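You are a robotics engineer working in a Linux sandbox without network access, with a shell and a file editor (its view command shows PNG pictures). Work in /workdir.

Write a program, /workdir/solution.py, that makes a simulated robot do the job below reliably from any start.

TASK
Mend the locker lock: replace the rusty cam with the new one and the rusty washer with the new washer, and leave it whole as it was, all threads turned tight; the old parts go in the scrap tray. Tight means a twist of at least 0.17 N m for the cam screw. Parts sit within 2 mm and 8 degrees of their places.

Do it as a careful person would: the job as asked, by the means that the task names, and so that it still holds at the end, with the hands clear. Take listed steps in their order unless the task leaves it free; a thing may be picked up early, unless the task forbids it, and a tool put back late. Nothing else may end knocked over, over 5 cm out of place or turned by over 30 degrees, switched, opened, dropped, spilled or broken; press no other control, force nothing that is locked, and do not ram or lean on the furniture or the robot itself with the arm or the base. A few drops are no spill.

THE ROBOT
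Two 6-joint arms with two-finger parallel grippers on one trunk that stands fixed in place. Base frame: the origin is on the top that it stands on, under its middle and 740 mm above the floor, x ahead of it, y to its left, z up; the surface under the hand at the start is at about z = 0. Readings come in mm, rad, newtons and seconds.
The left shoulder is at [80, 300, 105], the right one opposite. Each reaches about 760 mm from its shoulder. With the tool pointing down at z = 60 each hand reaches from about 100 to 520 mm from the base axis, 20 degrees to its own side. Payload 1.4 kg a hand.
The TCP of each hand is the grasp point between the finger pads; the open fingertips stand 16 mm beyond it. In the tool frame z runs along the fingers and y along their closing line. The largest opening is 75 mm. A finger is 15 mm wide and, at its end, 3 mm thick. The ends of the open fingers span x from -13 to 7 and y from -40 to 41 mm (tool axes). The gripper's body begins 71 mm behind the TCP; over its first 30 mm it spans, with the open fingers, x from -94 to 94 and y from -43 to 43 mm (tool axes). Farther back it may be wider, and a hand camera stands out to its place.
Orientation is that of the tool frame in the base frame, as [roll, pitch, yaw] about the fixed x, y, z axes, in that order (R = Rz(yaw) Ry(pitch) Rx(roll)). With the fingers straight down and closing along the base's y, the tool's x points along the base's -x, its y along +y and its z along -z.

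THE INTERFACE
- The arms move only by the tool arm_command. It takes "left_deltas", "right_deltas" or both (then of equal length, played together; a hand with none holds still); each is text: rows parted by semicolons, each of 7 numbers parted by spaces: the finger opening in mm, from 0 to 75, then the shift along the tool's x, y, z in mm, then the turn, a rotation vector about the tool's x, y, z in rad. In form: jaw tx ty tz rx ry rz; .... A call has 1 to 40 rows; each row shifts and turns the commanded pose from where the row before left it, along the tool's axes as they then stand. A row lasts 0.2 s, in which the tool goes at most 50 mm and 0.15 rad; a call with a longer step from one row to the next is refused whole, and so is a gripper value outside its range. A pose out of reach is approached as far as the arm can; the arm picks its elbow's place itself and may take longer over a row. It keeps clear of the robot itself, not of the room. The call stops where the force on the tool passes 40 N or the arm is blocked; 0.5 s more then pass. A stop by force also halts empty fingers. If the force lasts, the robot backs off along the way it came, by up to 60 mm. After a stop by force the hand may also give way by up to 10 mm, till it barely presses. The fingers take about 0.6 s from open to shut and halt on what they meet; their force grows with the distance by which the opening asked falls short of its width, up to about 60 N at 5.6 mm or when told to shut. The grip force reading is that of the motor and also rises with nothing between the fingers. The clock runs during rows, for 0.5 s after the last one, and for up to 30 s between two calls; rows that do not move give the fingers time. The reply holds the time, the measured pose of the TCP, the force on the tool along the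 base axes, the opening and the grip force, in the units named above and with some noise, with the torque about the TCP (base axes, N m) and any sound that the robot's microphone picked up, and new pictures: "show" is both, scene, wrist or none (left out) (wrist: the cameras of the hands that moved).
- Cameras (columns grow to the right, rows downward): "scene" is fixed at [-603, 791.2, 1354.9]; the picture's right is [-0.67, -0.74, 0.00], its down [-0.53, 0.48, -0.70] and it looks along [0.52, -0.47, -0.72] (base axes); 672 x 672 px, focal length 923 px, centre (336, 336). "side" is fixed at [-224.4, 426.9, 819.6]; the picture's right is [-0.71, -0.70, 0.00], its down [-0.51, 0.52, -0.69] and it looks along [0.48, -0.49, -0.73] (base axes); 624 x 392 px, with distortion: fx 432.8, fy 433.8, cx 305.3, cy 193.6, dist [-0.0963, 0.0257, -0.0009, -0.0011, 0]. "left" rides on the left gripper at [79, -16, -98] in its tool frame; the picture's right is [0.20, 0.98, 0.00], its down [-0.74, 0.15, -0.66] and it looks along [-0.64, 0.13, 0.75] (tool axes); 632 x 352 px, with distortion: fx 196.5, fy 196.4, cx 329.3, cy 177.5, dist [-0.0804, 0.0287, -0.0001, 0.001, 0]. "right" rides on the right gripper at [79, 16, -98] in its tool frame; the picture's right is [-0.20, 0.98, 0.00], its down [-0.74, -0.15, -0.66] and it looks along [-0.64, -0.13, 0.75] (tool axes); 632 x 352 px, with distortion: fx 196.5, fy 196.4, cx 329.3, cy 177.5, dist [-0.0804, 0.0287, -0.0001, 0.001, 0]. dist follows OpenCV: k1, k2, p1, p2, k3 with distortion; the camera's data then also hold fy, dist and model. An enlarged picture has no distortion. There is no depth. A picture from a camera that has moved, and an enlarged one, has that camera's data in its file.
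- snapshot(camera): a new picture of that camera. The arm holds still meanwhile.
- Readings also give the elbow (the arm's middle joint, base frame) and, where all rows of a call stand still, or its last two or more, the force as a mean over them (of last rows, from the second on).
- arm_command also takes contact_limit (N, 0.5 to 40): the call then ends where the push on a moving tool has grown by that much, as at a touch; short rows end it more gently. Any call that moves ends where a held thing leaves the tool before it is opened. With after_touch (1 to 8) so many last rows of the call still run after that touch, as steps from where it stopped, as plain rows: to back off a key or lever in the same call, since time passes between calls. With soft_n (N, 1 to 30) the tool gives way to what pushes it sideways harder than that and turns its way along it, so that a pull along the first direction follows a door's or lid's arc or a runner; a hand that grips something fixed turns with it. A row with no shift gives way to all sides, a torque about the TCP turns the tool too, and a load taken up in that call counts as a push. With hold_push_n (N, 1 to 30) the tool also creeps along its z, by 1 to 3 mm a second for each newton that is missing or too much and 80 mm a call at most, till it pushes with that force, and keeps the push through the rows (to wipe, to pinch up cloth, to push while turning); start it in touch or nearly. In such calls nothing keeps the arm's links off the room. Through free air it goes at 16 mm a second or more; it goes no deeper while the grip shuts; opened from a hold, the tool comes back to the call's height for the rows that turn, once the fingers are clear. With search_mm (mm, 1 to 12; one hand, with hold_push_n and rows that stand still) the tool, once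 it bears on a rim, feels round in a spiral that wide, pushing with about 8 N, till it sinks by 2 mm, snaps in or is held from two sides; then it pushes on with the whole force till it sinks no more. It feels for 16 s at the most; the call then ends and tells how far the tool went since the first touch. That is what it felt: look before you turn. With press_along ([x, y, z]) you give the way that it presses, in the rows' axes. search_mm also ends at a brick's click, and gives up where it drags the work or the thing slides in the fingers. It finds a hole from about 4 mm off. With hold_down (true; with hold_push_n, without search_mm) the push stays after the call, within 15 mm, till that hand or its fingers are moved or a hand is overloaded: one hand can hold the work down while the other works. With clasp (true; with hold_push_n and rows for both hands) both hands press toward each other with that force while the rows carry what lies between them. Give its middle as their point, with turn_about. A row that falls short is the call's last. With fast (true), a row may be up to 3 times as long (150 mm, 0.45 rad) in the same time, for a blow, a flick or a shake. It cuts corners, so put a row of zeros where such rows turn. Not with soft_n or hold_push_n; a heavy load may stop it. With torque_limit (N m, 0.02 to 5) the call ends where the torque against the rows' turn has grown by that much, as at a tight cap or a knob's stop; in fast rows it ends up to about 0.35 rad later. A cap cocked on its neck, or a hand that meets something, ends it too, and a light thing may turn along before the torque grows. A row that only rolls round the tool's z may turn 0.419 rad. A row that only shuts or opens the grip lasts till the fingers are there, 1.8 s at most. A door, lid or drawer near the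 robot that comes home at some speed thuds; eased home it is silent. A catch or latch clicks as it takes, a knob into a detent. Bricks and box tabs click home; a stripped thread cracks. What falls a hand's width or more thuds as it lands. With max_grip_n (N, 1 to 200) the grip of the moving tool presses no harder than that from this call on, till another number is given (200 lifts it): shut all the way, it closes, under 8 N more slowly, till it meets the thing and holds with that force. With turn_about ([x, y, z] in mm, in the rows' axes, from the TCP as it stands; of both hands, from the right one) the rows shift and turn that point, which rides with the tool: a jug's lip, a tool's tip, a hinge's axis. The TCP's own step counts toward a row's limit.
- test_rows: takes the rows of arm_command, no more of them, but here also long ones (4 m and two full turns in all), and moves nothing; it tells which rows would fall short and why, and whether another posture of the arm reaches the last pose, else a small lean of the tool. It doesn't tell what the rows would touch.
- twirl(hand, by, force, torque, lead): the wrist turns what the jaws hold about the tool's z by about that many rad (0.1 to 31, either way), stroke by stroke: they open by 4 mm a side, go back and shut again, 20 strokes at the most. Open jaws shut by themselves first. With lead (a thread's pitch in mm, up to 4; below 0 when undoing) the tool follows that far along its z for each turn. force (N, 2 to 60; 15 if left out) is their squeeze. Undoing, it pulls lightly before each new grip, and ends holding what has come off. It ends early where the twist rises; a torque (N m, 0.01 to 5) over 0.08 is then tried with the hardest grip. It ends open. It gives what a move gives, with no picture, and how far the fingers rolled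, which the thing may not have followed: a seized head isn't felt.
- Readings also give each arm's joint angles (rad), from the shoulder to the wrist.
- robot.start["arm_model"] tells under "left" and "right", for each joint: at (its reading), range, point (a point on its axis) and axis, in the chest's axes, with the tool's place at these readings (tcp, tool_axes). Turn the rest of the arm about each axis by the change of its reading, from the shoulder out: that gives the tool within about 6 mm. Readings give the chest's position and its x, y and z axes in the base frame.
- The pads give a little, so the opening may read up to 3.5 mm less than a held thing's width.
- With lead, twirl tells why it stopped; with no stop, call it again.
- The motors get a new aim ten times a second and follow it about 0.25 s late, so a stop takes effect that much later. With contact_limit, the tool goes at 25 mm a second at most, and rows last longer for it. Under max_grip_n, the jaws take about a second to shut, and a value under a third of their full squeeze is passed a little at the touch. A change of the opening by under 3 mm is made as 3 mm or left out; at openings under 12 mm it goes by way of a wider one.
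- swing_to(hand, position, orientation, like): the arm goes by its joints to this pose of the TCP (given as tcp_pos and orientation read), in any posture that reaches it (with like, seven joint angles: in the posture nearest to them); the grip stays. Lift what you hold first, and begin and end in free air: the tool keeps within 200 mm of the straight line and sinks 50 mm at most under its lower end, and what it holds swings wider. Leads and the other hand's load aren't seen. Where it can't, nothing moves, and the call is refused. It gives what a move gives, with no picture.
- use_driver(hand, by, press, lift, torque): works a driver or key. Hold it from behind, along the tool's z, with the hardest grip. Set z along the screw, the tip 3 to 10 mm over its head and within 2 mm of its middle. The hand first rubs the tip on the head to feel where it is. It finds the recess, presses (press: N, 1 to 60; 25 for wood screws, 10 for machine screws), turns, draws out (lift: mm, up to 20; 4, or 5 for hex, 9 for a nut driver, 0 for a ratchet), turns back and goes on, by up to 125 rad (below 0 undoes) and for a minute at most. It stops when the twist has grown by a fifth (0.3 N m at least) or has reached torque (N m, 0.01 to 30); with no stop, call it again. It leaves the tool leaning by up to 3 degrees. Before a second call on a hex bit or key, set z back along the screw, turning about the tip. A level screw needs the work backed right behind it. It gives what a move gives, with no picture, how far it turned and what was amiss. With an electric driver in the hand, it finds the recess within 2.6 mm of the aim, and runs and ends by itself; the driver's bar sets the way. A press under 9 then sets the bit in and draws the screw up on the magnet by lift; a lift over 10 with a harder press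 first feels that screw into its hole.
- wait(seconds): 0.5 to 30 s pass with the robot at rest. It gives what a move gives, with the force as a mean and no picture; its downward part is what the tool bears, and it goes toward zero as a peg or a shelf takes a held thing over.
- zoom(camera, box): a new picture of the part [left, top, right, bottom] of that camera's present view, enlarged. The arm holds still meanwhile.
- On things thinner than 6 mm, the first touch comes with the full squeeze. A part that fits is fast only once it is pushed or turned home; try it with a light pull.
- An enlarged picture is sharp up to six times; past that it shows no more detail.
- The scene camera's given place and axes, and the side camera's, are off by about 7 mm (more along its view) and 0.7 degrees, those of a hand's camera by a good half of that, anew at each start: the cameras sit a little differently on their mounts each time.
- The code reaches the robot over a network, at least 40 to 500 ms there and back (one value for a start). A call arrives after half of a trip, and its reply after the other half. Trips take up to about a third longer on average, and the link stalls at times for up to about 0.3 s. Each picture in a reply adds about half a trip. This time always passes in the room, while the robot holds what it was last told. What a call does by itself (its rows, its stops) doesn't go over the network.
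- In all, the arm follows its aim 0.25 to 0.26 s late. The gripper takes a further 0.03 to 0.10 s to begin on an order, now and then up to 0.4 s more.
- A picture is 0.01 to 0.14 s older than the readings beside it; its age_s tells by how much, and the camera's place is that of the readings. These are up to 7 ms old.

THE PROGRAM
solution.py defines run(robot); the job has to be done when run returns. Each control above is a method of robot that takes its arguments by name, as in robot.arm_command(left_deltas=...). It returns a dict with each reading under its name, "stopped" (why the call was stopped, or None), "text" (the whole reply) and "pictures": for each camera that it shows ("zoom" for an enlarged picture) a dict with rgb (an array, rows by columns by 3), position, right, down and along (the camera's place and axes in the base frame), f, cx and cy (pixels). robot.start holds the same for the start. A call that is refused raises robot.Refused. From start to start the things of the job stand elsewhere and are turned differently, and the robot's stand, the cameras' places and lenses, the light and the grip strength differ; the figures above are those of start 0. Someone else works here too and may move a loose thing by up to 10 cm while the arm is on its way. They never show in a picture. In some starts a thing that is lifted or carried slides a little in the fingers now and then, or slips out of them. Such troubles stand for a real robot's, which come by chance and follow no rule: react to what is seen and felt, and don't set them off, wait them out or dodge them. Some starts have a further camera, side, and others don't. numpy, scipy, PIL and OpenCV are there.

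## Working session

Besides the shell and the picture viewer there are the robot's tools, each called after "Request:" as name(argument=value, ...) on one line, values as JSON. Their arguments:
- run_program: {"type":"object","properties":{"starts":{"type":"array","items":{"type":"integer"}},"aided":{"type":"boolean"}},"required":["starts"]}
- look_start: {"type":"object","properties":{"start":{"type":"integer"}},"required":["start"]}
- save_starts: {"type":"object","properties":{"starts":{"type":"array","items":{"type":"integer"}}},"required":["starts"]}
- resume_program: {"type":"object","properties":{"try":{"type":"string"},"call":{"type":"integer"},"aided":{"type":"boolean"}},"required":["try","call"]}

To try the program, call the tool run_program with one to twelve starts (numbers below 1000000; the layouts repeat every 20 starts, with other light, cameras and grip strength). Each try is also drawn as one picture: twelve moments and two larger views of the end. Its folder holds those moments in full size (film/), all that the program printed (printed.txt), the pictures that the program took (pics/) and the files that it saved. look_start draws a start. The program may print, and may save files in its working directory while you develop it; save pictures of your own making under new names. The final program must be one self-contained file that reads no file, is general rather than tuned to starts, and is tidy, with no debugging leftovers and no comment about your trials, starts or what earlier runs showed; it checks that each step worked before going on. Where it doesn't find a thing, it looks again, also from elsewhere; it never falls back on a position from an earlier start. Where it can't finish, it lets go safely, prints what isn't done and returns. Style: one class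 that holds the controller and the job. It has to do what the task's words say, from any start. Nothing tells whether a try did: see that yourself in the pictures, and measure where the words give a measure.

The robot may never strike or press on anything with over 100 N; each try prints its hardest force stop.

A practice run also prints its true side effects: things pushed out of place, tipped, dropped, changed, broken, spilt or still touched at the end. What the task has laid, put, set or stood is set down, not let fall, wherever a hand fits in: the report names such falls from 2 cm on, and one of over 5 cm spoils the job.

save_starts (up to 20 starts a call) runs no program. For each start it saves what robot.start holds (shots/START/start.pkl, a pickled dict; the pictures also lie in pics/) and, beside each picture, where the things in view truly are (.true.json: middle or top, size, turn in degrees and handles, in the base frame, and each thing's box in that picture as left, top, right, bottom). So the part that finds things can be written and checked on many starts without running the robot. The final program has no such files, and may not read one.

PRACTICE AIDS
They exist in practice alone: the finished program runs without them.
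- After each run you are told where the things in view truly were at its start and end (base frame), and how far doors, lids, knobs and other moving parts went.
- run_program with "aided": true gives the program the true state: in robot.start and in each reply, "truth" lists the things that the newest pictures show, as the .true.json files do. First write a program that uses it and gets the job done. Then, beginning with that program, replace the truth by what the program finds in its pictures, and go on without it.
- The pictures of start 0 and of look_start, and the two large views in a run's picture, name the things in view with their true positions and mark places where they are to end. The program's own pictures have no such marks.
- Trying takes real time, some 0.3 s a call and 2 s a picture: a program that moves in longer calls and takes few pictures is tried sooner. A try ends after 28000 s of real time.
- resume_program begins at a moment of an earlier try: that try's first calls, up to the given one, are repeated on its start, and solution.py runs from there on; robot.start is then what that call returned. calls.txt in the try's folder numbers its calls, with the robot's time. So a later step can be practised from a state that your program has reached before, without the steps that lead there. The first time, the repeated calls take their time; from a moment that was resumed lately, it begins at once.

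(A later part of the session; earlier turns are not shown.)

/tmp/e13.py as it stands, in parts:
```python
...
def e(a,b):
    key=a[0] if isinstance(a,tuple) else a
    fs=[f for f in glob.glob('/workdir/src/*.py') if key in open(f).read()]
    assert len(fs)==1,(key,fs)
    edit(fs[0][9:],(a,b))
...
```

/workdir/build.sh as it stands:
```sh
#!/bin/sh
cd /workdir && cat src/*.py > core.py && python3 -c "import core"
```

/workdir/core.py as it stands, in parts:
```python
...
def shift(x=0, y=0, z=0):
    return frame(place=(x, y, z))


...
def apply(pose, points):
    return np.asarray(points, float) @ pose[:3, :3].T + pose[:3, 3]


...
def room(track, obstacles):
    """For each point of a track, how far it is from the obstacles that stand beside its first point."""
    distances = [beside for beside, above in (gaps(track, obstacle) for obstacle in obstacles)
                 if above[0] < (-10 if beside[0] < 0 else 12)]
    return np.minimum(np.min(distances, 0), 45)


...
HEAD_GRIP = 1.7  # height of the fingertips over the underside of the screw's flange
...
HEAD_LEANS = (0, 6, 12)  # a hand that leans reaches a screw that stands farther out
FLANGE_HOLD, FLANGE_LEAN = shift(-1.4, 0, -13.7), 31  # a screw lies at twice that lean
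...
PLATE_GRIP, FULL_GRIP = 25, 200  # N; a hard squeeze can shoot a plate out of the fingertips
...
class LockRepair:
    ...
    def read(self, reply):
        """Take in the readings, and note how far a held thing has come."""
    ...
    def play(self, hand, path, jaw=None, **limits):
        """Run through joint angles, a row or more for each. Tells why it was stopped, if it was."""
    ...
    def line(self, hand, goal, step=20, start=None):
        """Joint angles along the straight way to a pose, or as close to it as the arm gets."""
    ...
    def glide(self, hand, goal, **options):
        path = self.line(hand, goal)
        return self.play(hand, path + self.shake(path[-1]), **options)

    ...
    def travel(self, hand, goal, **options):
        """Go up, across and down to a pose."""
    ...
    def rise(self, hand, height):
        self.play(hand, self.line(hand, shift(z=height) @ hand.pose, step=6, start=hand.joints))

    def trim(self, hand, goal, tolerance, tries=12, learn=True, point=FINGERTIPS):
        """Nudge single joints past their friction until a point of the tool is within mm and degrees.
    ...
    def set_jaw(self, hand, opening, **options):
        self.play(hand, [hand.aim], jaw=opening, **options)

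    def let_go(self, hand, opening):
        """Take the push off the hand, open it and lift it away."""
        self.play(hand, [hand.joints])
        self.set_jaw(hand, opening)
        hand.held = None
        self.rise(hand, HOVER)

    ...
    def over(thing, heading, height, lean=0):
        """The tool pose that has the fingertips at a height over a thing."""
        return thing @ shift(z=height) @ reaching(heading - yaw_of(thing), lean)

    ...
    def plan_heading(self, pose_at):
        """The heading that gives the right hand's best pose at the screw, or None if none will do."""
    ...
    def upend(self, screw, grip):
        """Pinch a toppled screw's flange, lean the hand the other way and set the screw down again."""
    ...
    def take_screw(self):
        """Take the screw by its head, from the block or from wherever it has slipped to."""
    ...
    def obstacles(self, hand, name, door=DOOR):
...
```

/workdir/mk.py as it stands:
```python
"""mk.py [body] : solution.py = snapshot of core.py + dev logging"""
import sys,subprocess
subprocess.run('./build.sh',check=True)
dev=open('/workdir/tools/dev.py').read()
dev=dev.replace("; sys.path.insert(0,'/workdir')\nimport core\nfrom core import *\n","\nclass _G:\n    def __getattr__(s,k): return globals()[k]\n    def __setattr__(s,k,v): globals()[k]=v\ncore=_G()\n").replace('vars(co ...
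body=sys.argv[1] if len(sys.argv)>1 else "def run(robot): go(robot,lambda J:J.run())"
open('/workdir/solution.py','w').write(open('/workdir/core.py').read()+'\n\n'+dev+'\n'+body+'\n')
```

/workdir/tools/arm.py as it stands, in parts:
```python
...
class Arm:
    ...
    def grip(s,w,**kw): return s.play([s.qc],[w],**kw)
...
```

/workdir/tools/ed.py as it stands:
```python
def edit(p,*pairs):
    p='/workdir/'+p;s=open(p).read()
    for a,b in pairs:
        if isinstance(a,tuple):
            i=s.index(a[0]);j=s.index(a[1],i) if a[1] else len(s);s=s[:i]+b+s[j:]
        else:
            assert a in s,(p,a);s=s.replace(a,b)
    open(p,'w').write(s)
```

```bash
cd /workdir; cat > /tmp/e17.py <<'E'
exec(open('/tmp/e13.py').read().split("e('''DRAG")[0])
e('''UPRIGHT = .9''','''CLEARING = (-72, -15, -26)  # where a toppled screw has room on the door, from the lock
UPRIGHT = .9''')
e(('''    def upend(self, screw, grip):''','''    def take_screw('''),'''    def upend(self, screw, grip):
        """Pinch a toppled screw's flange, lean the hand the other way and set the screw down again.

        With no room to lean, the hand just lays the screw down in the open.
        """
        hand, lean = self.right, np.degrees(np.arcsin(grip[2, 0]))
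        if abs(lean) < 1:
            screw = shift(*apply(self.places["door"], CLEARING))
        swung = partial(self.on_flange, screw, lean=lean)
        heading = self.plan_heading(swung)
        if heading is not None and self.trim(hand, grip, (1, 1, .6, 2.5)):
            self.set_jaw(hand, 0, max_grip_n=FULL_GRIP)
            self.rise(hand, 20)
            if hand.width > 6:
                self.travel(hand, shift(z=25) @ swung(heading))
                self.glide(hand, shift(z=20) @ swung(heading))
                self.play(hand, self.line(hand, shift(z=-6) @ swung(heading), step=1.5))
                self.places["screw"] = shift(*screw[:3, 3])
        self.let_go(hand, 24)

''')
e('''            for lean in HEAD_LEANS if screw[2, 2] > UPRIGHT else (FLANGE_LEAN, 0):
''','''            cramped = room(screw[None, :3, 3], self.obstacles(hand, "screw"))[0] < 35
            leans = (0, FLANGE_LEAN) if cramped else (FLANGE_LEAN, 0)
            for lean in HEAD_LEANS if screw[2, 2] > UPRIGHT else leans:
''')
e('''        if screw[2, 2] > UPRIGHT:
            return self.over(screw, heading, HEAD_GRIP, min(lean, max(HEAD_LEANS)))
''','''        if screw[2, 2] > UPRIGHT:
            return self.over(screw, heading, HEAD_GRIP, lean if lean in HEAD_LEANS else 0)
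        lean = 0 if lean in HEAD_LEANS else lean
''')
E
python3 /tmp/e17.py; ./build.sh; awk 'length>112' core.py;  python3 mk.py "Dev.survey=lambda *a: 1/0
def fresh(J):
    J.failed=[]
    for h in J.hands: h.held=None
    J.read(J.robot.wait(seconds=.5))
    for h in J.hands: h.jaw=round(h.width)
    J.aim_here()
def a(J):
    fresh(J); J.places['screw']=shift(402,-103,42); J.take_screw(); J.start_thread()
def b(J):
    fresh(J); J.make_room(J.left); J.travel(J.left,J.viewpoint(J.left,340,80,30))
    if not J.spot(J.left,['new washer']):
        J.fetch('new washer')
def run(robot):
    if robot.start['right_gripper_width']<40: go(robot,a,'/workdir/runs/075_start183/unscrew.pkl')
    else: go(robot,b,'/workdir/runs/075_start188/park_screw.pkl')"
```

```text
(no output)
```

Request:
resume_program(try="074_start188", call=225)

```text
start 188: the program ran to its end; ended at 561 s after 20 calls; force stops 0; side effects: none; picture: runs/082_start188/film.png
truly, at the start (base frame, mm): new washer middle [238.0, -83.0, 2.0], turned -9.0 degrees; new cam middle [122.0, 30.0, 18.0], turned -108.0 degrees; cam screw middle [250.0, -140.0, 57.0], turned -90.0 degrees; rusty cam middle [250.0, -129.0, 58.0], turned -90.0 degrees; rusty washer middle [250.0, -140.0, 55.0], turned -90.0 degrees; scrap tray top [359.0, 221.0, 4.0], turned -103.0 degrees; red scrap tray middle [359.0, 221.0, 15.0], turned -103.0 degrees; leaflet middle [532.0, -248.0, 133.0], turned -94.0 degrees; cross screwdriver middle [339.0, 24.0, 15.0], turned -69.0 degrees; spares board middle [135.0, -10.0, 10.0], turned -108.0 degrees
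truly, at the end (base frame, mm): new washer middle [316.0, -133.0, 2.0], turned -8.0 degrees; new cam middle [122.0, 30.0, 18.0], turned -108.0 degrees; cam screw middle [167.0, -19.0, 18.0], turned 7.0 degrees; rusty cam middle [361.0, 245.0, 6.0], turned -11.0 degrees; rusty washer middle [355.0, 203.0, 6.0], turned -31.0 degrees; scrap tray top [359.0, 221.0, 4.0], turned -103.0 degrees; cross screwdriver middle [339.0, 24.0, 15.0], turned -69.0 degrees; red scrap tray middle [359.0, 221.0, 15.0], turned -103.0 degrees; spares board middle [135.0, -10.0, 10.0], turned -108.0 degrees; leaflet middle [532.0, -248.0, 133.0], turned -94.0 degrees
 ~~~~~~~^^^^^^^^^^^^^^
  File "solution.py", line 1592, in fetch
    self.drag_clear(name)
    ~~~~~~~~~~~~~~~^^^^^^
  File "solution.py", line 1919, in drag_clear
    LockRepair.drag_clear(s,name);log(s.robot.n,'drag_clear',s.places[name][:3,3])
    ~~~~~~~~~~~~~~~~~~~~~^^^^^^^^
  File "solution.py", line 1565, in drag_clear
    self.find(hand, name)
    ~~~~~~~~~^^^^^^^^^^^^
  File "solution.py", line 1907, in f
    r=getattr(LockRepair,name)(s,*a,**k)
  File "solution.py", line 949, in find
    self.survey([name], hand)
    ~~~~~~~~~~~^^^^^^^^^^^^^^
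  File "solution.py", line 1975, in <lambda>
    Dev.survey=lambda *a: 1/0
                          ~^~
ZeroDivisionError: division by zero
```

Request:
resume_program(try="074_start183", call=196)

```text
start 183: the program ran to its end; ended at 892 s after 270 calls; force stops 0; side effects: none; picture: runs/083_start183/film.png
truly, at the start (base frame, mm): new washer middle [187.0, 101.0, 2.0], turned -68.0 degrees; new cam middle [268.0, 174.0, 18.0], turned -98.0 degrees; cam screw middle [300.0, -40.0, 57.0], turned -90.0 degrees; rusty cam middle [300.0, -29.0, 58.0], turned -90.0 degrees; rusty washer middle [300.0, -40.0, 55.0], turned -90.0 degrees; scrap tray top [301.0, 326.0, 4.0], turned -69.0 degrees; red scrap tray middle [301.0, 326.0, 15.0], turned -69.0 degrees; leaflet middle [574.0, -256.0, 133.0], turned -97.0 degrees; spares board middle [288.0, 137.0, 10.0], turned -98.0 degrees; cross screwdriver middle [383.0, 75.0, 15.0], turned -89.0 degrees
truly, at the end (base frame, mm): new washer middle [187.0, 101.0, 2.0], turned -68.0 degrees; new cam middle [268.0, 174.0, 18.0], turned -98.0 degrees; cam screw middle [325.0, -109.0, 37.0], turned 49.0 degrees; rusty cam middle [300.0, -30.0, 59.0], turned -90.0 degrees; rusty washer middle [300.0, -40.0, 56.0], turned -90.0 degrees; scrap tray top [301.0, 326.0, 4.0], turned -69.0 degrees; red scrap tray middle [301.0, 326.0, 15.0], turned -69.0 degrees; cross screwdriver middle [383.0, 75.0, 15.0], turned -89.0 degrees; spares board middle [288.0, 137.0, 10.0], turned -98.0 degrees; leaflet middle [574.0, -256.0, 133.0], turned -97.0 degrees
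Traceback (most recent call last):
  File "solution.py", line 1971, in go
    try: body(J)
         ~~~~^^^
  File "solution.py", line 1983, in a
    fresh(J); J.places['screw']=shift(402,-103,42); J.take_screw(); J.start_thread()
                                                    ~~~~~~~~~~~~^^
  File "solution.py", line 1913, in f
    r=getattr(LockRepair,name)(s,*a);s.mark('_'.join([name,*a]).replace(' ','_'));return r
  File "solution.py", line 1344, in take_screw
    raise RuntimeError("the screw can't be taken up")
<run_path>.RuntimeError: the screw can't be taken up
```

```bash
cd /workdir; cut -c1-140 runs/082_start188/log.txt | head -50; echo; grep -av " tip \[" runs/083_start183/log.txt | cut -c1-120 | head -70
```

```text
240   fit WASHER OK 0.74 0.73 [ 311.79 -125.44   -2.11] yaw 80.8 [ 0.3 -1.4]
240   plan right cost 187.7 h0 l10 open 39 slack 15
240 MARK drag1 526.9
240   dragplan right 77.0 [ 314.74 -113.91   13.91] [ 5.69 43.2 ] 175 0
244   fit WASHER NO 0.22 0.39 [ 273.69 -106.51  -19.47] yaw 102.6 [ 3.8 -3.9]
245   fit ? OK 0.77 0.51 [ 315.01 -117.1    40.85] yaw 87.1 [ 0.3 -2. ]
244   fit WASHER NO 0.41 0.14 [ 305.44 -125.51    8.5 ] yaw 139.1 [-1.   1.3]
244   fit WASHER NO 0.27 0.72 [ 321.82 -128.15  -21.79] yaw 116.1 [-18.  -26.4]
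249   fit WASHER NO 0.33 0.71 [ 327.95 -185.7     8.6 ] yaw 140.6 [-6.4 -7.1]
250   fit ? OK 0.93 0.55 [ 313.17 -116.37   41.03] yaw 86.7 [ 0.8 -1.3]
249   fit WASHER NO 0.66 0.05 [ 322.74 -130.      0.1 ] yaw 113.1 [-1.3  3.3]
249   fit WASHER NO 0.35 0.54 [ 336.67 -191.84   -9.31] yaw 115.9 [-10.5  20. ]
251   fit WASHER NO 0.39 0.69 [ 322.7  -189.73   20.2 ] yaw 127.6 [1.7 8.4]
251   fit WASHER NO 0.42 0.70 [ 319.36 -186.06   27.4 ] yaw 83.5 [2.6 5.6]
253   fit WASHER NO 0.32 0.72 [332.11  27.07  35.89] yaw 14.8 [ 4.7 -2.8]
253   fit WASHER NO 0.35 0.72 [329.17  18.09  44.13] yaw 47.6 [ 16.4 -19.9]
TRACE Traceback (most recent call last):
  File "solution.py", line 1971, in go
    try: body(J)
         ~~~~^^^
  File "solution.py", line 1987, in b
    J.fetch('new washer')
    ~~~~~~~^^^^^^^^^^^^^^
  File "solution.py", line 1592, in fetch
    self.drag_clear(name)
    ~~~~~~~~~~~~~~~^^^^^^
  File "solution.py", line 1919, in drag_clear
    LockRepair.drag_clear(s,name);log(s.robot.n,'drag_clear',s.places[name][:3,3])
    ~~~~~~~~~~~~~~~~~~~~~^^^^^^^^
  File "solution.py", line 1565, in drag_clear
    self.find(hand, name)
    ~~~~~~~~~^^^^^^^^^^^^
  File "solution.py", line 1907, in f
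    r=getattr(LockRepair,name)(s,*a,**k)
  File "solution.py", line 949, in find
    self.survey([name], hand)
    ~~~~~~~~~~~^^^^^^^^^^^^^^
  File "solution.py", line 1975, in <lambda>
    Dev.survey=lambda *a: 1/0
                          ~^~
ZeroDivisionError: division by zero


159   fit LOOSE_SCREW NO 0.53 0.70 [ 401.61 -104.11   34.78] yaw -0.0 [-6.8  2.3]
159   fit LOOSE_SCREW OK 0.67 0.72 [ 402.8  -105.43   38.89] yaw 18.3 [ 35.5 -35. ]
159 find ['right', 'screw'] ->  w 60.1 24.1 t 389.2
160   fit ? OK 0.88 0.43 [ 402.87 -107.82   42.92] yaw 94.8 [-0.2 -0.1]
162   fit LOOSE_SCREW OK 0.61 0.71 [ 402.43 -105.19   41.47] yaw 15.8 [ 36.5 -34.6]
165   trim True 2 [ 2.9  1.  -8.7] -> [ 0.15 -0.   -0.59] [ 0.4 -0.4 -0.3]
166   fit LOOSE_SCREW OK 0.59 0.70 [ 401.41 -106.     41.7 ] yaw 6.1 [ 35.3 -35.5]
168   trim True 2 [ -1.6  -1.2 -10.5] -> [ 1.35 -1.3  -0.26] [ 0.4 -1.2  0.1]
169   fit LOOSE_SCREW OK 0.63 0.70 [ 400.94 -105.11   41.99] yaw -3.6 [ 35.5 -37.4]
172   trim True 3 [-0.  -1.2 -8.6] -> [-0.04  0.22  0.1 ] [ 0.5 -1.7  0.2]
180 let_go ['right', 24] ->  w 60.1 24.1 t 433.2
180 upend ['.', '.'] ->  w 60.1 24.1 t 433.2
185   fit LOOSE_SCREW OK 0.58 0.68 [ 331.21 -106.76   31.88] yaw 1.0 [-8.6 -0.2]
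185 find ['right', 'screw'] ->  w 60.1 24.1 t 437.1
187   fit LOOSE_SCREW NO 0.49 0.68 [ 329.23 -105.01   40.22] yaw 0.0 [-9.8 -4.3]
187   fit LOOSE_SCREW OK 0.76 0.70 [ 330.19 -105.14   39.59] yaw 15.1 [-51.6   7.3]
190   trim True 2 [-0.3 -0.3 -8.2] -> [-0.18  0.36 -1.2 ] [ 0.8 -0.7 -0.1]
191   fit LOOSE_SCREW OK 0.65 0.72 [ 326.92 -106.56   38.9 ] yaw -16.6 [-51.3   8.3]
192   trim True 1 [ -3.4  -1.7 -12.6] -> [ 0.67  1.22 -0.51] [ 1.9 -2.2 -0.4]
193   fit LOOSE_SCREW OK 0.66 0.71 [ 326.13 -106.41   39.12] yaw -20.1 [-51.4   8.1]
195   trim True 2 [-0.1  1.  -8.7] -> [-0.76  0.85 -0.39] [ 1.8 -2.1  0. ]
203 let_go ['right', 24] ->  w 60.1 24.1 t 474.4
203 upend ['.', '.'] ->  w 60.1 24.1 t 474.4
208   fit LOOSE_SCREW OK 0.55 0.70 [ 331.37 -101.28   20.7 ] yaw 0.3 [0.5 8.6]
208 find ['right', 'screw'] ->  w 60.1 24.1 t 478.3
210   fit LOOSE_SCREW NO 0.38 0.70 [ 328.96 -108.14   34.29] yaw -1.2 [-0.7 10.7]
210   fit LOOSE_SCREW NO 0.50 0.72 [ 340.25 -101.53    7.19] yaw -10.6 [-27.6 -39.2]
215   fit LOOSE_SCREW NO 0.52 0.71 [343.35 -93.89   2.28] yaw 1.3 [-1.7 10.6]
215   fit LOOSE_SCREW OK 0.63 0.72 [ 331.36 -101.37   27.93] yaw -2.5 [-10.2 -45.9]
215 find ['right', 'screw'] ->  w 60.1 24.1 t 488.4
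217   fit LOOSE_SCREW OK 0.63 0.71 [ 329.57 -104.88   39.11] yaw -4.6 [ -9.2 -50.3]
220   trim True 2 [-0.   1.2 -8.6] -> [-0.47  0.23 -1.26] [ 0.6 -1.   0.2]
221   fit LOOSE_SCREW OK 0.61 0.71 [ 327.68 -105.97   41.01] yaw -3.8 [ -8.9 -50.8]
222   trim True 1 [ -3.   -1.1 -10.1] -> [ 1.06  0.87 -0.29] [ 1.5 -2.2  0.3]
223   fit LOOSE_SCREW OK 0.64 0.70 [ 327.17 -105.94   41.07] yaw -5.4 [ -9.6 -50.6]
226   trim True 3 [-0.2  0.7 -8.8] -> [-0.92 -0.52  0.37] [ 1.4 -2.3 -0. ]
234 let_go ['right', 24] ->  w 60.1 24.5 t 530.2
234 upend ['.', '.'] ->  w 60.1 24.5 t 530.2
239   fit LOOSE_SCREW OK 0.57 0.68 [ 330.75 -105.33   36.74] yaw 0.1 [-2.4 -1.2]
239 find ['right', 'screw'] ->  w 60.1 24.5 t 534.1
241   fit LOOSE_SCREW NO 0.49 0.69 [ 332.95 -106.51   35.29] yaw 0.3 [-2.2  0.1]
241   fit LOOSE_SCREW OK 0.69 0.72 [ 331.89 -105.44   38.83] yaw 17.3 [-33.   39.8]
244   trim True 2 [ 1.7  1.7 -8.9] -> [-0.73  0.67 -0.06] [ 0.5 -0.6 -0.1]
245   fit LOOSE_SCREW OK 0.69 0.71 [ 328.72 -104.11   38.62] yaw -6.3 [-32.8  39.5]
247   trim True 2 [ -3.9   1.5 -10.6] -> [ 0.03 -0.23  0.33] [ 0.8 -1.8 -0.4]
248   fit LOOSE_SCREW OK 0.72 0.70 [ 328.54 -104.15   38.59] yaw 6.9 [-32.4  39.9]
250   trim True 2 [-0.1 -1.  -7.8] -> [ 0.71  0.44 -0.3 ] [ 1.5 -2.1 -0.2]
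258 let_go ['right', 24] ->  w 60.1 24.1 t 574.6
258 upend ['.', '.'] ->  w 60.1 24.1 t 574.6
263   fit LOOSE_SCREW NO 0.52 0.68 [ 329.82 -105.57   42.12] yaw 0.2 [ 3.2 -6.3]
263   fit LOOSE_SCREW OK 0.72 0.72 [ 329.14 -103.02   39.37] yaw 10.4 [ 16.5 -48.3]
263 find ['right', 'screw'] ->  w 60.1 24.1 t 578.5
265   fit LOOSE_SCREW OK 0.70 0.69 [ 331.46 -105.01   36.72] yaw -3.3 [ 13.7 -47.6]
267   trim True 1 [ 2.   0.9 -7.4] -> [ 0.11  0.08 -1.33] [ 0.5 -0.6 -0.4]
268   fit LOOSE_SCREW OK 0.61 0.75 [ 328.61 -107.55   37.81] yaw -27.8 [ 13.  -47.4]
269   trim True 1 [ -3.5  -2.1 -10.4] -> [ 0.6  -1.14 -1.08] [ 1.4 -2.1 -1. ]
270   fit LOOSE_SCREW OK 0.64 0.76 [ 327.45 -106.66   37.94] yaw 6.6 [ 12.8 -49.7]
273 let_go ['right', 24] ->  w 60.1 24.1 t 599.5
273 upend ['.', '.'] ->  w 60.1 24.1 t 599.5
278   fit LOOSE_SCREW OK 0.80 0.68 [ 331.58 -105.8    36.42] yaw 11.1 [ 14.6 -48.3]
278 find ['right', 'screw'] ->  w 60.1 24.1 t 603.3
280   fit LOOSE_SCREW OK 0.66 0.71 [ 329.65 -103.83   39.93] yaw 6.9 [ 15.8 -48.1]
283   trim True 2 [ 2.3  1.9 -8.1] -> [ 0.34 -0.63 -1.04] [ 0.3 -0.3  0. ]
284   fit LOOSE_SCREW OK 0.60 0.70 [ 327.89 -103.89   40.55] yaw 1.6 [ 15.9 -47.6]
286   trim True 2 [ -2.1  -1.  -10.8] -> [-0.75 -1.22 -0.21] [ 0.6 -0.9 -0.1]
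287   fit LOOSE_SCREW OK 0.64 0.70 [ 327.45 -104.48   41.63] yaw 6.5 [ 16.8 -48.2]
290   trim True 3 [-2.  -2.1 -7.5] -> [ 0.71 -0.44 -0.05] [ 1.2 -1.7  0.2]
298 let_go ['right', 24] ->  w 60.1 24.1 t 646.3
298 upend ['.', '.'] ->  w 60.1 24.1 t 646.3
303   fit LOOSE_SCREW NO 0.54 0.67 [ 329.01 -105.85   37.  ] yaw 0.3 [-1.3  7.1]
```

```bash
cd /workdir; ls src; wc -l core.py; cat build.sh; cat /tmp/e13.py | head -30; grep -n "cramped\|covered\|CLEARING\|HEAD_LEANS\|FLANGE_LEAN" core.py
```

```text
10_geometry.py
20_shapes.py
30_vision.py
50_controller.py
60_sight.py
70_screw.py
75_parts.py
78_seat.py
90_job.py
1844 core.py
#!/bin/sh
cd /workdir && cat src/*.py > core.py && python3 -c "import core"
import sys,glob; sys.path.insert(0,'/workdir/tools')
from ed import edit
def e(a,b):
    key=a[0] if isinstance(a,tuple) else a
    fs=[f for f in glob.glob('/workdir/src/*.py') if key in open(f).read()]
    assert len(fs)==1,(key,fs)
    edit(fs[0][9:],(a,b))
e('''DRAG = 40  # how far a part is slid out of a tight spot
''','''DRAG = 40  # how far a part is slid out of a tight spot, and out from under the door beyond that
OPEN_FINGER = 40.5  # from the TCP to the outside of a fully open fingertip
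''')
e('''HEAD_HOLD = shift(z=HEAD_GRIP) @ reaching(0)
''','''HEAD_HOLD = shift(z=HEAD_GRIP) @ reaching(0)
HEAD_LEANS = (0, 6, 12)  # a hand that leans reaches a screw that stands farther out
''')
e('''    def over(thing, heading, height):
        """The tool pose that has the fingertips at a height over a thing."""
        return thing @ shift(z=height) @ reaching(heading - yaw_of(thing))
''','''    def over(thing, heading, height, lean=0):
        """The tool pose that has the fingertips at a height over a thing."""
        return thing @ shift(z=height) @ reaching(heading - yaw_of(thing), lean)
''')
e('''    def pinch_head(self, screw, heading):
        """Shut the right hand on the head of a standing screw. Tells whether it has it."""
        hand = self.right
        for higher in (0, .8):
            if not self.trim(hand, self.over(screw, heading, HEAD_GRIP + higher), (1.2, 1.2, .55, 2.5)):
''','''    def pinch_head(self, grip):
        """Shut the right hand at a pose on the head of a standing screw. Tells whether it has it."""
        hand = self.right
305:    """A test for whether pixels are covered by the convex body of these points."""
310:    """A test for whether pixels are covered by a plate with a square hole."""
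522:HEAD_LEANS = (0, 6, 12)  # a hand that leans reaches a screw that stands farther out
523:FLANGE_HOLD, FLANGE_LEAN = shift(-1.4, 0, -13.7), 31  # a screw lies at twice that lean
524:CLEARING = (-72, -15, -26)  # where a toppled screw has room on the door, from the lock
1222:            return self.over(screw, heading, HEAD_GRIP, lean if lean in HEAD_LEANS else 0)
1223:        lean = 0 if lean in HEAD_LEANS else lean
1302:            screw = shift(*apply(self.places["door"], CLEARING))
1326:            cramped = room(screw[None, :3, 3], self.obstacles(hand, "screw"))[0] < 35
1327:            leans = (0, FLANGE_LEAN) if cramped else (FLANGE_LEAN, 0)
1328:            for lean in HEAD_LEANS if screw[2, 2] > UPRIGHT else leans:
1452:        out, covered = shift(*(DRAG - min(free, 0)) * way), free < -6
1457:            yield Record(hand=hand, poses=poses, opening=0, cost=cost + lead / 5 + HOPELESS * covered,
1459:        if covered:
```

```bash
cd /workdir; sed -n 1175,1560p core.py
```

```text
                return False
        tip = hand.held.pose @ SCREW_TIP
        self.trim(hand, self.over_hole(hole, heading, 3), (.8, .8, 1, 3), 3, point=tip)
        for aim in AIMS:
            presses, before = 0, np.inf
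            for _ in range(12):
                if not self.holds(hand):
                    return False
                hole = self.follow_hole(shape, hole)
                target = hole @ spin(z=heading - yaw_of(hole)) @ shift(*aim)
                *aside, height = (inverse(target) @ hand.pose @ tip)[:3, 3]
                aside = np.linalg.norm(aside)
                if aside < 2.5 and height < (-2.1 if presses < 5 else -1):
                    return True
                if presses > (2 if height > -.6 else 4):
                    break
                presses += bool(presses or height < -.6 or (aside < .55 and height < 2.2))
                hover = np.clip(height + .5, 1.2, 2.1) if aside > max(.55, .75 * before) else 1.2
                goal, before = self.over_hole(target, heading, height - 1.5 if presses else hover), aside
                self.trim(hand, goal, (.25, .25, .6, 4), 1, height > 2, tip)
        return False

    def start_thread(self):
        """Put the held screw in the spindle and turn it until it withstands a pull."""
        hand, heading = self.right, max(self.ring)
        for _ in range(6):
            self.keep_screw()
            self.make_room(hand)
            self.travel(hand, self.over_hole(self.lock_at(heading), heading, 40))
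            if self.lower_screw(OPEN_LOCK, self.lock_at(heading), heading):
                self.twist(-2 * STROKE, pull=-9)
                self.play(hand, [hand.joints])
                before = hand.pose
                self.rise(hand, 14)
                if (hand.pose - before)[2, 3] < 5 or hand.width < 6:
                    self.let_go(hand, 24)
                    return
            self.rise(hand, 20)
        raise RuntimeError("the screw's thread doesn't catch")

    @staticmethod
    def on_flange(screw, heading, lean):
        return shift(*apply(screw, (0, 0, .5))) @ spin(z=heading) @ spin(y=180 - lean) @ FLANGE_HOLD

    def screw_grip(self, screw, heading, lean):
        """The tool pose on a standing screw's head, or on a toppled one's flange from the head's side."""
        if screw[2, 2] > UPRIGHT:
            return self.over(screw, heading, HEAD_GRIP, lean if lean in HEAD_LEANS else 0)
        lean = 0 if lean in HEAD_LEANS else lean
        tip = heading if screw[2, 2] < -UPRIGHT else np.degrees(np.arctan2(-screw[1, 2], -screw[0, 2]))
        if abs(wrap(heading - tip)) < 90:
            return self.on_flange(screw, tip, lean)
        return self.on_flange(screw, tip + 180, -lean)

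    def plan_heading(self, pose_at):
        """The heading that gives the right hand's best pose at the screw, or None if none will do."""
        hand, obstacles = self.right, self.obstacles(self.right, "screw")
        costs = {heading: self.awkwardness(hand, pose_at(heading), 24, obstacles)
                 for heading in self.bearing(hand, pose_at(0)[:3, 3]) + np.arange(-105, 106, 15)}
        for heading in sorted(costs, key=costs.get):
            pose = pose_at(heading)
            if (tilt_of(pose) < 20 or costs[heading] < RELAY_COST) and self.within_reach(hand, pose, 8):
                return heading
        return None

    def block(self):
        return self.places["board"] @ shift(*BLOCK_AT, 12)

    def at_block(self, heading):
        return self.over(level(self.block()), heading, HEAD_GRIP)

    def go_to_block(self):
        """Bring the right hand over the block, wherever it now is. Gives its pose and the heading."""
        hand = self.right
        for _ in range(4):
            heading, known = self.plan_heading(self.at_block), self.places["board"]
            if heading is None:
                break
            self.make_room(hand)
            self.travel(hand, shift(z=68) @ self.at_block(heading))
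            board = self.locate(hand, "board", known, 40)
            if board is None:
                self.find(hand, "board")
            elif np.linalg.norm((board - known)[:2, 3]) < 20:
                self.see_door(hand, self.block())
                return self.block(), heading
        raise RuntimeError("the block for the screw can't be reached")

    def park_screw(self):
        """Stand the screw in the block, which frees the right hand."""
        hand = self.right
        for _ in range(5):
            self.keep_screw()
            block, heading = self.go_to_block()
            if self.lower_screw(BLOCK, block, heading):
                before = hand.pose
                self.play(hand, self.line(hand, shift(z=-17) @ before, step=3, start=hand.joints))
                if (before - hand.pose)[2, 3] > 4 and self.holds(hand):
                    self.let_go(hand, 24)
                    self.screw_parked = True
                    return
            self.failed.append(self.at_block(heading))
            self.rise(hand, 20)
        raise RuntimeError("the screw doesn't go into the block")

    def close_in(self, grip):
        """Bring the open right hand just over a grip on the loose screw. Gives the screw's pose, or None."""
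        hand, screw = self.right, self.places["screw"]
        self.failed.append(grip(screw))
        self.make_room(hand)
        self.travel(hand, shift(z=43) @ grip(screw), jaw=24)
        screw = self.locate(hand, "screw", screw, 24)
        if screw is not None:
            self.glide(hand, shift(z=28) @ grip(screw))
        for height in (18, 8):
            if screw is not None:
                self.trim(hand, shift(z=height) @ grip(screw), (1.5, 1.5, 1.5, 2), 5)
                screw = self.locate(hand, "screw", screw, 6)
        return screw

    def upend(self, screw, grip):
        """Pinch a toppled screw's flange, lean the hand the other way and set the screw down again.

        With no room to lean, the hand just lays the screw down in the open.
        """
        hand, lean = self.right, np.degrees(np.arcsin(grip[2, 0]))
        if abs(lean) < 1:
            screw = shift(*apply(self.places["door"], CLEARING))
        swung = partial(self.on_flange, screw, lean=lean)
        heading = self.plan_heading(swung)
        if heading is not None and self.trim(hand, grip, (1, 1, .6, 2.5)):
            self.set_jaw(hand, 0, max_grip_n=FULL_GRIP)
            self.rise(hand, 20)
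            if hand.width > 6:
                self.travel(hand, shift(z=25) @ swung(heading))
                self.glide(hand, shift(z=20) @ swung(heading))
                self.play(hand, self.line(hand, shift(z=-6) @ swung(heading), step=1.5))
                self.places["screw"] = shift(*screw[:3, 3])
        self.let_go(hand, 24)

    def take_screw(self):
        """Take the screw by its head, from the block or from wherever it has slipped to."""
        hand = self.right
        if self.screw_parked:
            self.places["screw"], self.screw_parked = self.go_to_block()[0], False
        for _ in range(14):
            hand.held = None
            self.set_jaw(hand, 24)
            self.find(hand, "screw")
            screw = self.places["screw"]
            self.see_door(hand, screw)
            cramped = room(screw[None, :3, 3], self.obstacles(hand, "screw"))[0] < 35
            leans = (0, FLANGE_LEAN) if cramped else (FLANGE_LEAN, 0)
            for lean in HEAD_LEANS if screw[2, 2] > UPRIGHT else leans:
                heading = self.plan_heading(partial(self.screw_grip, screw, lean=lean))
                if heading is not None:
                    break
            else:
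                break
            grip = partial(self.screw_grip, heading=heading, lean=lean)
            screw = self.close_in(grip)
            if screw is not None and screw[2, 2] < UPRIGHT:
                self.upend(screw, grip(screw))
            elif screw is not None and self.pinch_head(grip(screw)):
                hold = inverse(grip(screw)) @ screw @ spin(z=heading - yaw_of(screw))
                hand.held = Record(name="screw", width=HEAD_WIDTH, pose=hold)
                self.rise(hand, HOVER)
                if self.holds(hand):
                    return
        raise RuntimeError("the screw can't be taken up")

    def keep_screw(self):
        held = self.right.held
        if held and held.name == "screw" and not self.holds(self.right):
            self.take_screw()

    # -- planning

    def obstacles(self, hand, name, door=DOOR):
        found = [(np.eye(4), MAST), (self.places["door"], door), (self.places["board"], FITTINGS),
                 (self.places["tray"], TRAY_WALLS)]
        if name == "new washer":
            found.append((self.places["board"] @ shift(24.5, 25, 11), CAM_BOX))
        if name == "screw":
            found.append((level(self.lock_for(hand)) @ shift(z=2), CAM_BOX))
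        return [(inverse(pose @ shift(*top)), np.array([length, width]) / 2, radius)
                for pose, boxes in found for top, length, width, radius in boxes]

    def lock_for(self, hand):
        return self.places["lock"] if hand.lock is None else hand.lock

    def awkwardness(self, hand, pose, opening, obstacles):
        """What speaks against a tool pose: a lean, a far-turned wrist, things close by, a failed try."""
        roll = abs(self.heading(hand, pose) - self.bearing(hand, pose[:3, 3]))
        slope = np.degrees(np.arcsin(pose[2, 1]))
        cost = (tilt_of(pose) / 9) ** 2 + (slope / 7) ** 2 + (roll / 70) ** 4
        for other in self.failed:
            way = self.miss(pose, other)
            cost += 9 * np.exp(-np.linalg.norm(way[3:]) / .4 - (np.linalg.norm(way[:3]) / 60) ** 2)
        points = apply(pose, hand_points(opening))
        for obstacle in obstacles:
            gap = np.maximum(*gaps(points, obstacle)).min()
            cost += 12 * np.exp(-max(gap, -6) / 3) + 2 * np.exp(-max(gap, 0) / 15) + 5 * max(-6 - gap, 0)
        return cost

    def within_reach(self, hand, pose, slack):
        """Whether the arm takes a pose with so many mm to spare, and without meeting the robot's feet."""
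        outward = spin(z=self.bearing(hand, pose[:3, 3]))[:3, 0]
        above = shift(*outward * slack) @ shift(z=HOVER) @ pose
        if not all(self.posture(hand, each, .08)[1] for each in (pose, above)):
            return False
        for away in self.from_feet(hand, pose):
            closer = shift(*away / np.linalg.norm(away) * -slack / 4) @ pose
            way = [*np.linspace(hand.aim, self.overhead(hand, pose), 6)[1:],
                   *(self.posture(hand, shift(z=z) @ closer)[0] for z in (HOVER + 10, -slack))]
            probe = Record(command=hand.command, jaw=hand.jaw)
            rows = ";".join(self.row(probe, self.forward(hand, joints)[0]) for joints in way)
            if "fall short" in self.robot.test_rows(**{hand.name + "_deltas": rows})["text"]:
                return False
        return True

    def best(self, options, slacks):
        """The cheapest option whose poses are all within its hand's reach, or None.

        Among options of a like cost, those with reach to spare go first.
        """
        for slack, option in sorted(product(slacks, options),
                                    key=lambda each: (each[1].cost // RELAY_COST, -each[0], each[1].cost)):
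            if all(self.within_reach(option.hand, pose, slack) for pose in option.poses[::-1]):
                return Record(**vars(option), slack=slack)
        return None

    def grips(self, hand, name, toll=0):
        """The ways for a hand to take a part. A new part that can't be fitted so must be taken twice."""
        shape, part, obstacles = THINGS[name][0], self.places[name], self.obstacles(hand, name)
        seats = [self.lock_for(hand) @ spin(z=yaw) for yaw in range(0, 360, shape.period)]
        mounted, new = self.on_lock(part), name in NEW_PARTS
        depth = (MOUNTED[name] if mounted and not new else shape).depth + 1.2 * (tilt_of(part) > 10)
        stances = [(lean, 0) for lean in LEANS] + STEEP_GRIPS * (not mounted)
        for (heading, offset, width, cost), (lean, short) in product(shape.grips, stances):
            grip = shift(offset, 0, -depth) @ spin(z=heading) @ shift(-short) @ reaching(0, lean)
            pose = part @ grip
            more, play = min((self.awkwardness(hand, pose, width + play, obstacles) + 14 / play, play)
                             for play in (14, 7))
            cost += more + mounted * (lean / 7.5) ** 2 + 3 * short
            option = partial(Record, hand=hand, grip=grip, width=width, opening=width + play)
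            if cost < HOPELESS:
                yield option(cost=toll + cost + RELAY_COST * new, poses=[pose])
            if cost < HOPELESS and new and lean in LEANS:
                costs = [self.awkwardness(hand, seat @ grip, width, ()) for seat in seats]
                yield option(cost=toll + cost + min(costs) + 3 * (lean / 15) ** 4,
                             poses=[pose, seats[np.argmin(costs)] @ grip])

    def drops(self, hand, place, middle=(0, 0, 16)):
        """The ways to lay a part, whose middle is given in the tool frame, in the tray or on the board."""
        obstacles = [(inverse(shift(*top)), np.zeros(2), radius) for top, _, _, radius in MAST]
        taken = self.laid + [self.places[name][:3, 3] for name in NEW_PARTS]
        for spot, turn, lean in product(SPOTS[place], (-80, -40, 0, 40, 80), LEANS):
            point = apply(self.places[place], spot)
            pose = shift(*point) @ reaching(self.bearing(hand, point) + turn, lean)
            pose = shift(*(point - apply(pose, middle))[:2]) @ pose
            crowded = sum(8 * np.exp(-np.linalg.norm((point - other)[:2]) / 30) for other in taken)
            yield Record(cost=self.awkwardness(hand, pose, 40, obstacles) + crowded + abs(spot[1]) / 12,
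                         hand=hand, poses=[pose], point=point)

    def drags(self, hand, name):
        """The ways for a hand to slide a part out of a tight spot; none if it lies in the open.

        The shut fingertips press on it, or one open finger that leans sideways to get under the door.
        """
        obstacles = self.obstacles(hand, name)
        middle = apply(self.places[name], (*THINGS[name][0].face.mean(0), 0))
        free = room(middle[None], obstacles)[0]
        if self.on_lock(self.places[name]) or free > 30:
            return
        way = max(prism(arc(1), 0),
                  key=lambda each: room(middle + np.outer(np.linspace(0, DRAG, 5), each), obstacles).sum())
        out, covered = shift(*(DRAG - min(free, 0)) * way), free < -6
        for turn, lean, lead in product(range(-120, 121, 20), (0, 10, 20, 30, 40), (5, 11)):
            start = shift(*middle + lead * way) @ reaching(self.bearing(hand, middle) + turn, lean)
            poses = [start, out @ start]
            cost = sum(self.awkwardness(hand, pose, 0, obstacles) for pose in poses)
            yield Record(hand=hand, poses=poses, opening=0, cost=cost + lead / 5 + HOPELESS * covered,
                         outlook=shift(z=70) @ start)
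        if covered:
            obstacles = self.obstacles(hand, name, DOOR_POSTS)
            for turn, slope, heading in product(range(-45, 46, 15), (48, 56), (90, -90)):
                leaning = spin(z=np.degrees(np.arctan2(way[1], way[0])) + turn) @ spin(y=slope)
                start = shift(*middle + 8 * way) @ leaning @ shift(-OPEN_FINGER) @ reaching(heading)
                poses = [start, out @ start]
                cost = max(self.awkwardness(hand, pose, 75, obstacles) for pose in poses)
                yield Record(hand=hand, poses=poses, opening=75, cost=cost + (turn / 12) ** 2,
                             outlook=shift(z=25) @ poses[1])

    def choose_grip(self, name):
        """The best grip of either hand, or None. It counts that the screw may have to be put away."""
        options = []
        for hand in self.hands:
            if hand.held and self.plan_heading(self.at_block) is None:
                continue
            toll = PARKING_COST * bool(hand.held)
            if name in NEW_PARTS:
                toll += PARKING_COST * (hand.lock is None)
            else:
                drop = self.best(self.drops(hand, "tray"), (15,))
                toll += RELAY_COST if drop is None else drop.cost
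            options += self.grips(hand, name, toll)
        return self.best(options, (15, 4))

    # -- carrying parts

    def see_held(self, hand, also=None):
        """Measure the held plate anew. Gives its pose, None if it is gone, and the picture."""
        held = hand.held
        shape, guess = THINGS[held.name][0], hand.pose @ held.pose
        middle = apply(guess, (*shape.face.mean(0), 0))
        if also is None:
            view = self.look(hand, middle - (0, 0, 6), 58)
        else:
            view = self.look(hand, (middle + also) / 2, 76)
        if hand.width < held.width - 6:
            return None, view
        guess = hand.pose @ held.pose
        pose = measure(view, shape, [guess], least=.75, reach=1.2, slack=(3, 3, 3, 6, 6, 6))
        if pose is None:
            ranked = candidates(view, shape, None, guess, 8, (-12, 0, 12))
            starts = [each @ spin(*tilt) for _, each in ranked for tilt in ((0, 0), *arc(16)[:-1:12])]
            starts += [hand.pose @ shift(z=15) @ spin(y=pivot) @ shift(z=-15) @ held.pose
                       for pivot in range(-48, 49, 12)]
            pose = measure(view, shape, starts)
        if pose is not None:
            held.pose = inverse(hand.pose) @ pose
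        return pose, view

    def pick(self, plan, name):
        """Take a cam or washer by its rim. Tells whether it is in the fingers."""
        hand = plan.hand
        self.make_room(hand)
        self.travel(hand, shift(z=HOVER + 10) @ plan.poses[0], jaw=60)
        if self.locate(hand, name, self.places[name], 40) is None:
            return False
        if np.linalg.norm((self.places[name] - self.places["board"])[:2, 3]) < 130:
            self.locate(hand, "board", self.places["board"], 40)
        self.see_door(hand, self.places[name])
        plan = self.best(self.grips(hand, name), (min(8, plan.slack), 0))
        if plan is None:
            return False
        above = shift(z=HOVER) @ plan.poses[0]
        if np.linalg.norm(self.miss(hand.command, above)[3:]) > .5:
            self.travel(hand, above)
            if self.locate(hand, name, self.places[name], 15) is None:
                return False
        self.glide(hand, shift(z=18) @ self.places[name] @ plan.grip, jaw=plan.opening)
        for height, play, tries in ((7, 1.5, 12), (.8, .7, 8), (0, .45, 7)):
            if height == 0:
                self.set_jaw(hand, plan.width + 5)
            part = self.locate(hand, name, self.places[name], 7)
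            if part is None or not self.trim(hand, part @ shift(z=height) @ plan.grip, (1, 1, play, 1.5), tries,
                                             learn=height > 1):
                self.failed.append(plan.poses[0])
                return False
        if hand.lock is None and name in OLD_PARTS and not self.failed:
            hand.lock = part @ shift(z=3 * (name == "rusty washer"))
        self.set_jaw(hand, 0, max_grip_n=PLATE_GRIP)
        if -6 < hand.width - plan.width < 0:
            hand.held = Record(name=name, width=plan.width, pose=inverse(plan.grip))
            if tilt_of(plan.grip) > max(LEANS) + 1:
                self.play(hand, self.line(hand, hand.pose @ shift(z=-HOVER), step=6, start=hand.joints))
            self.rise(hand, HOVER)
            if self.holds(hand):
                return True
        self.failed.append(plan.poses[0])
        self.let_go(hand, plan.opening)
        return False

    def drag_clear(self, name):
        """Press on a part that lies in a tight spot, and slide it into the open."""
        ways = [way for hand in self.hands if not hand.held for way in self.drags(hand, name)]
        plan = self.best(ways, (8, 0))
        if plan is None:
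            return
        hand = plan.hand
        self.make_room(hand)
        self.travel(hand, shift(z=15) @ plan.outlook, jaw=75)
        self.glide(hand, plan.outlook)
        if self.locate(hand, name, self.places[name], 40) is None:
```

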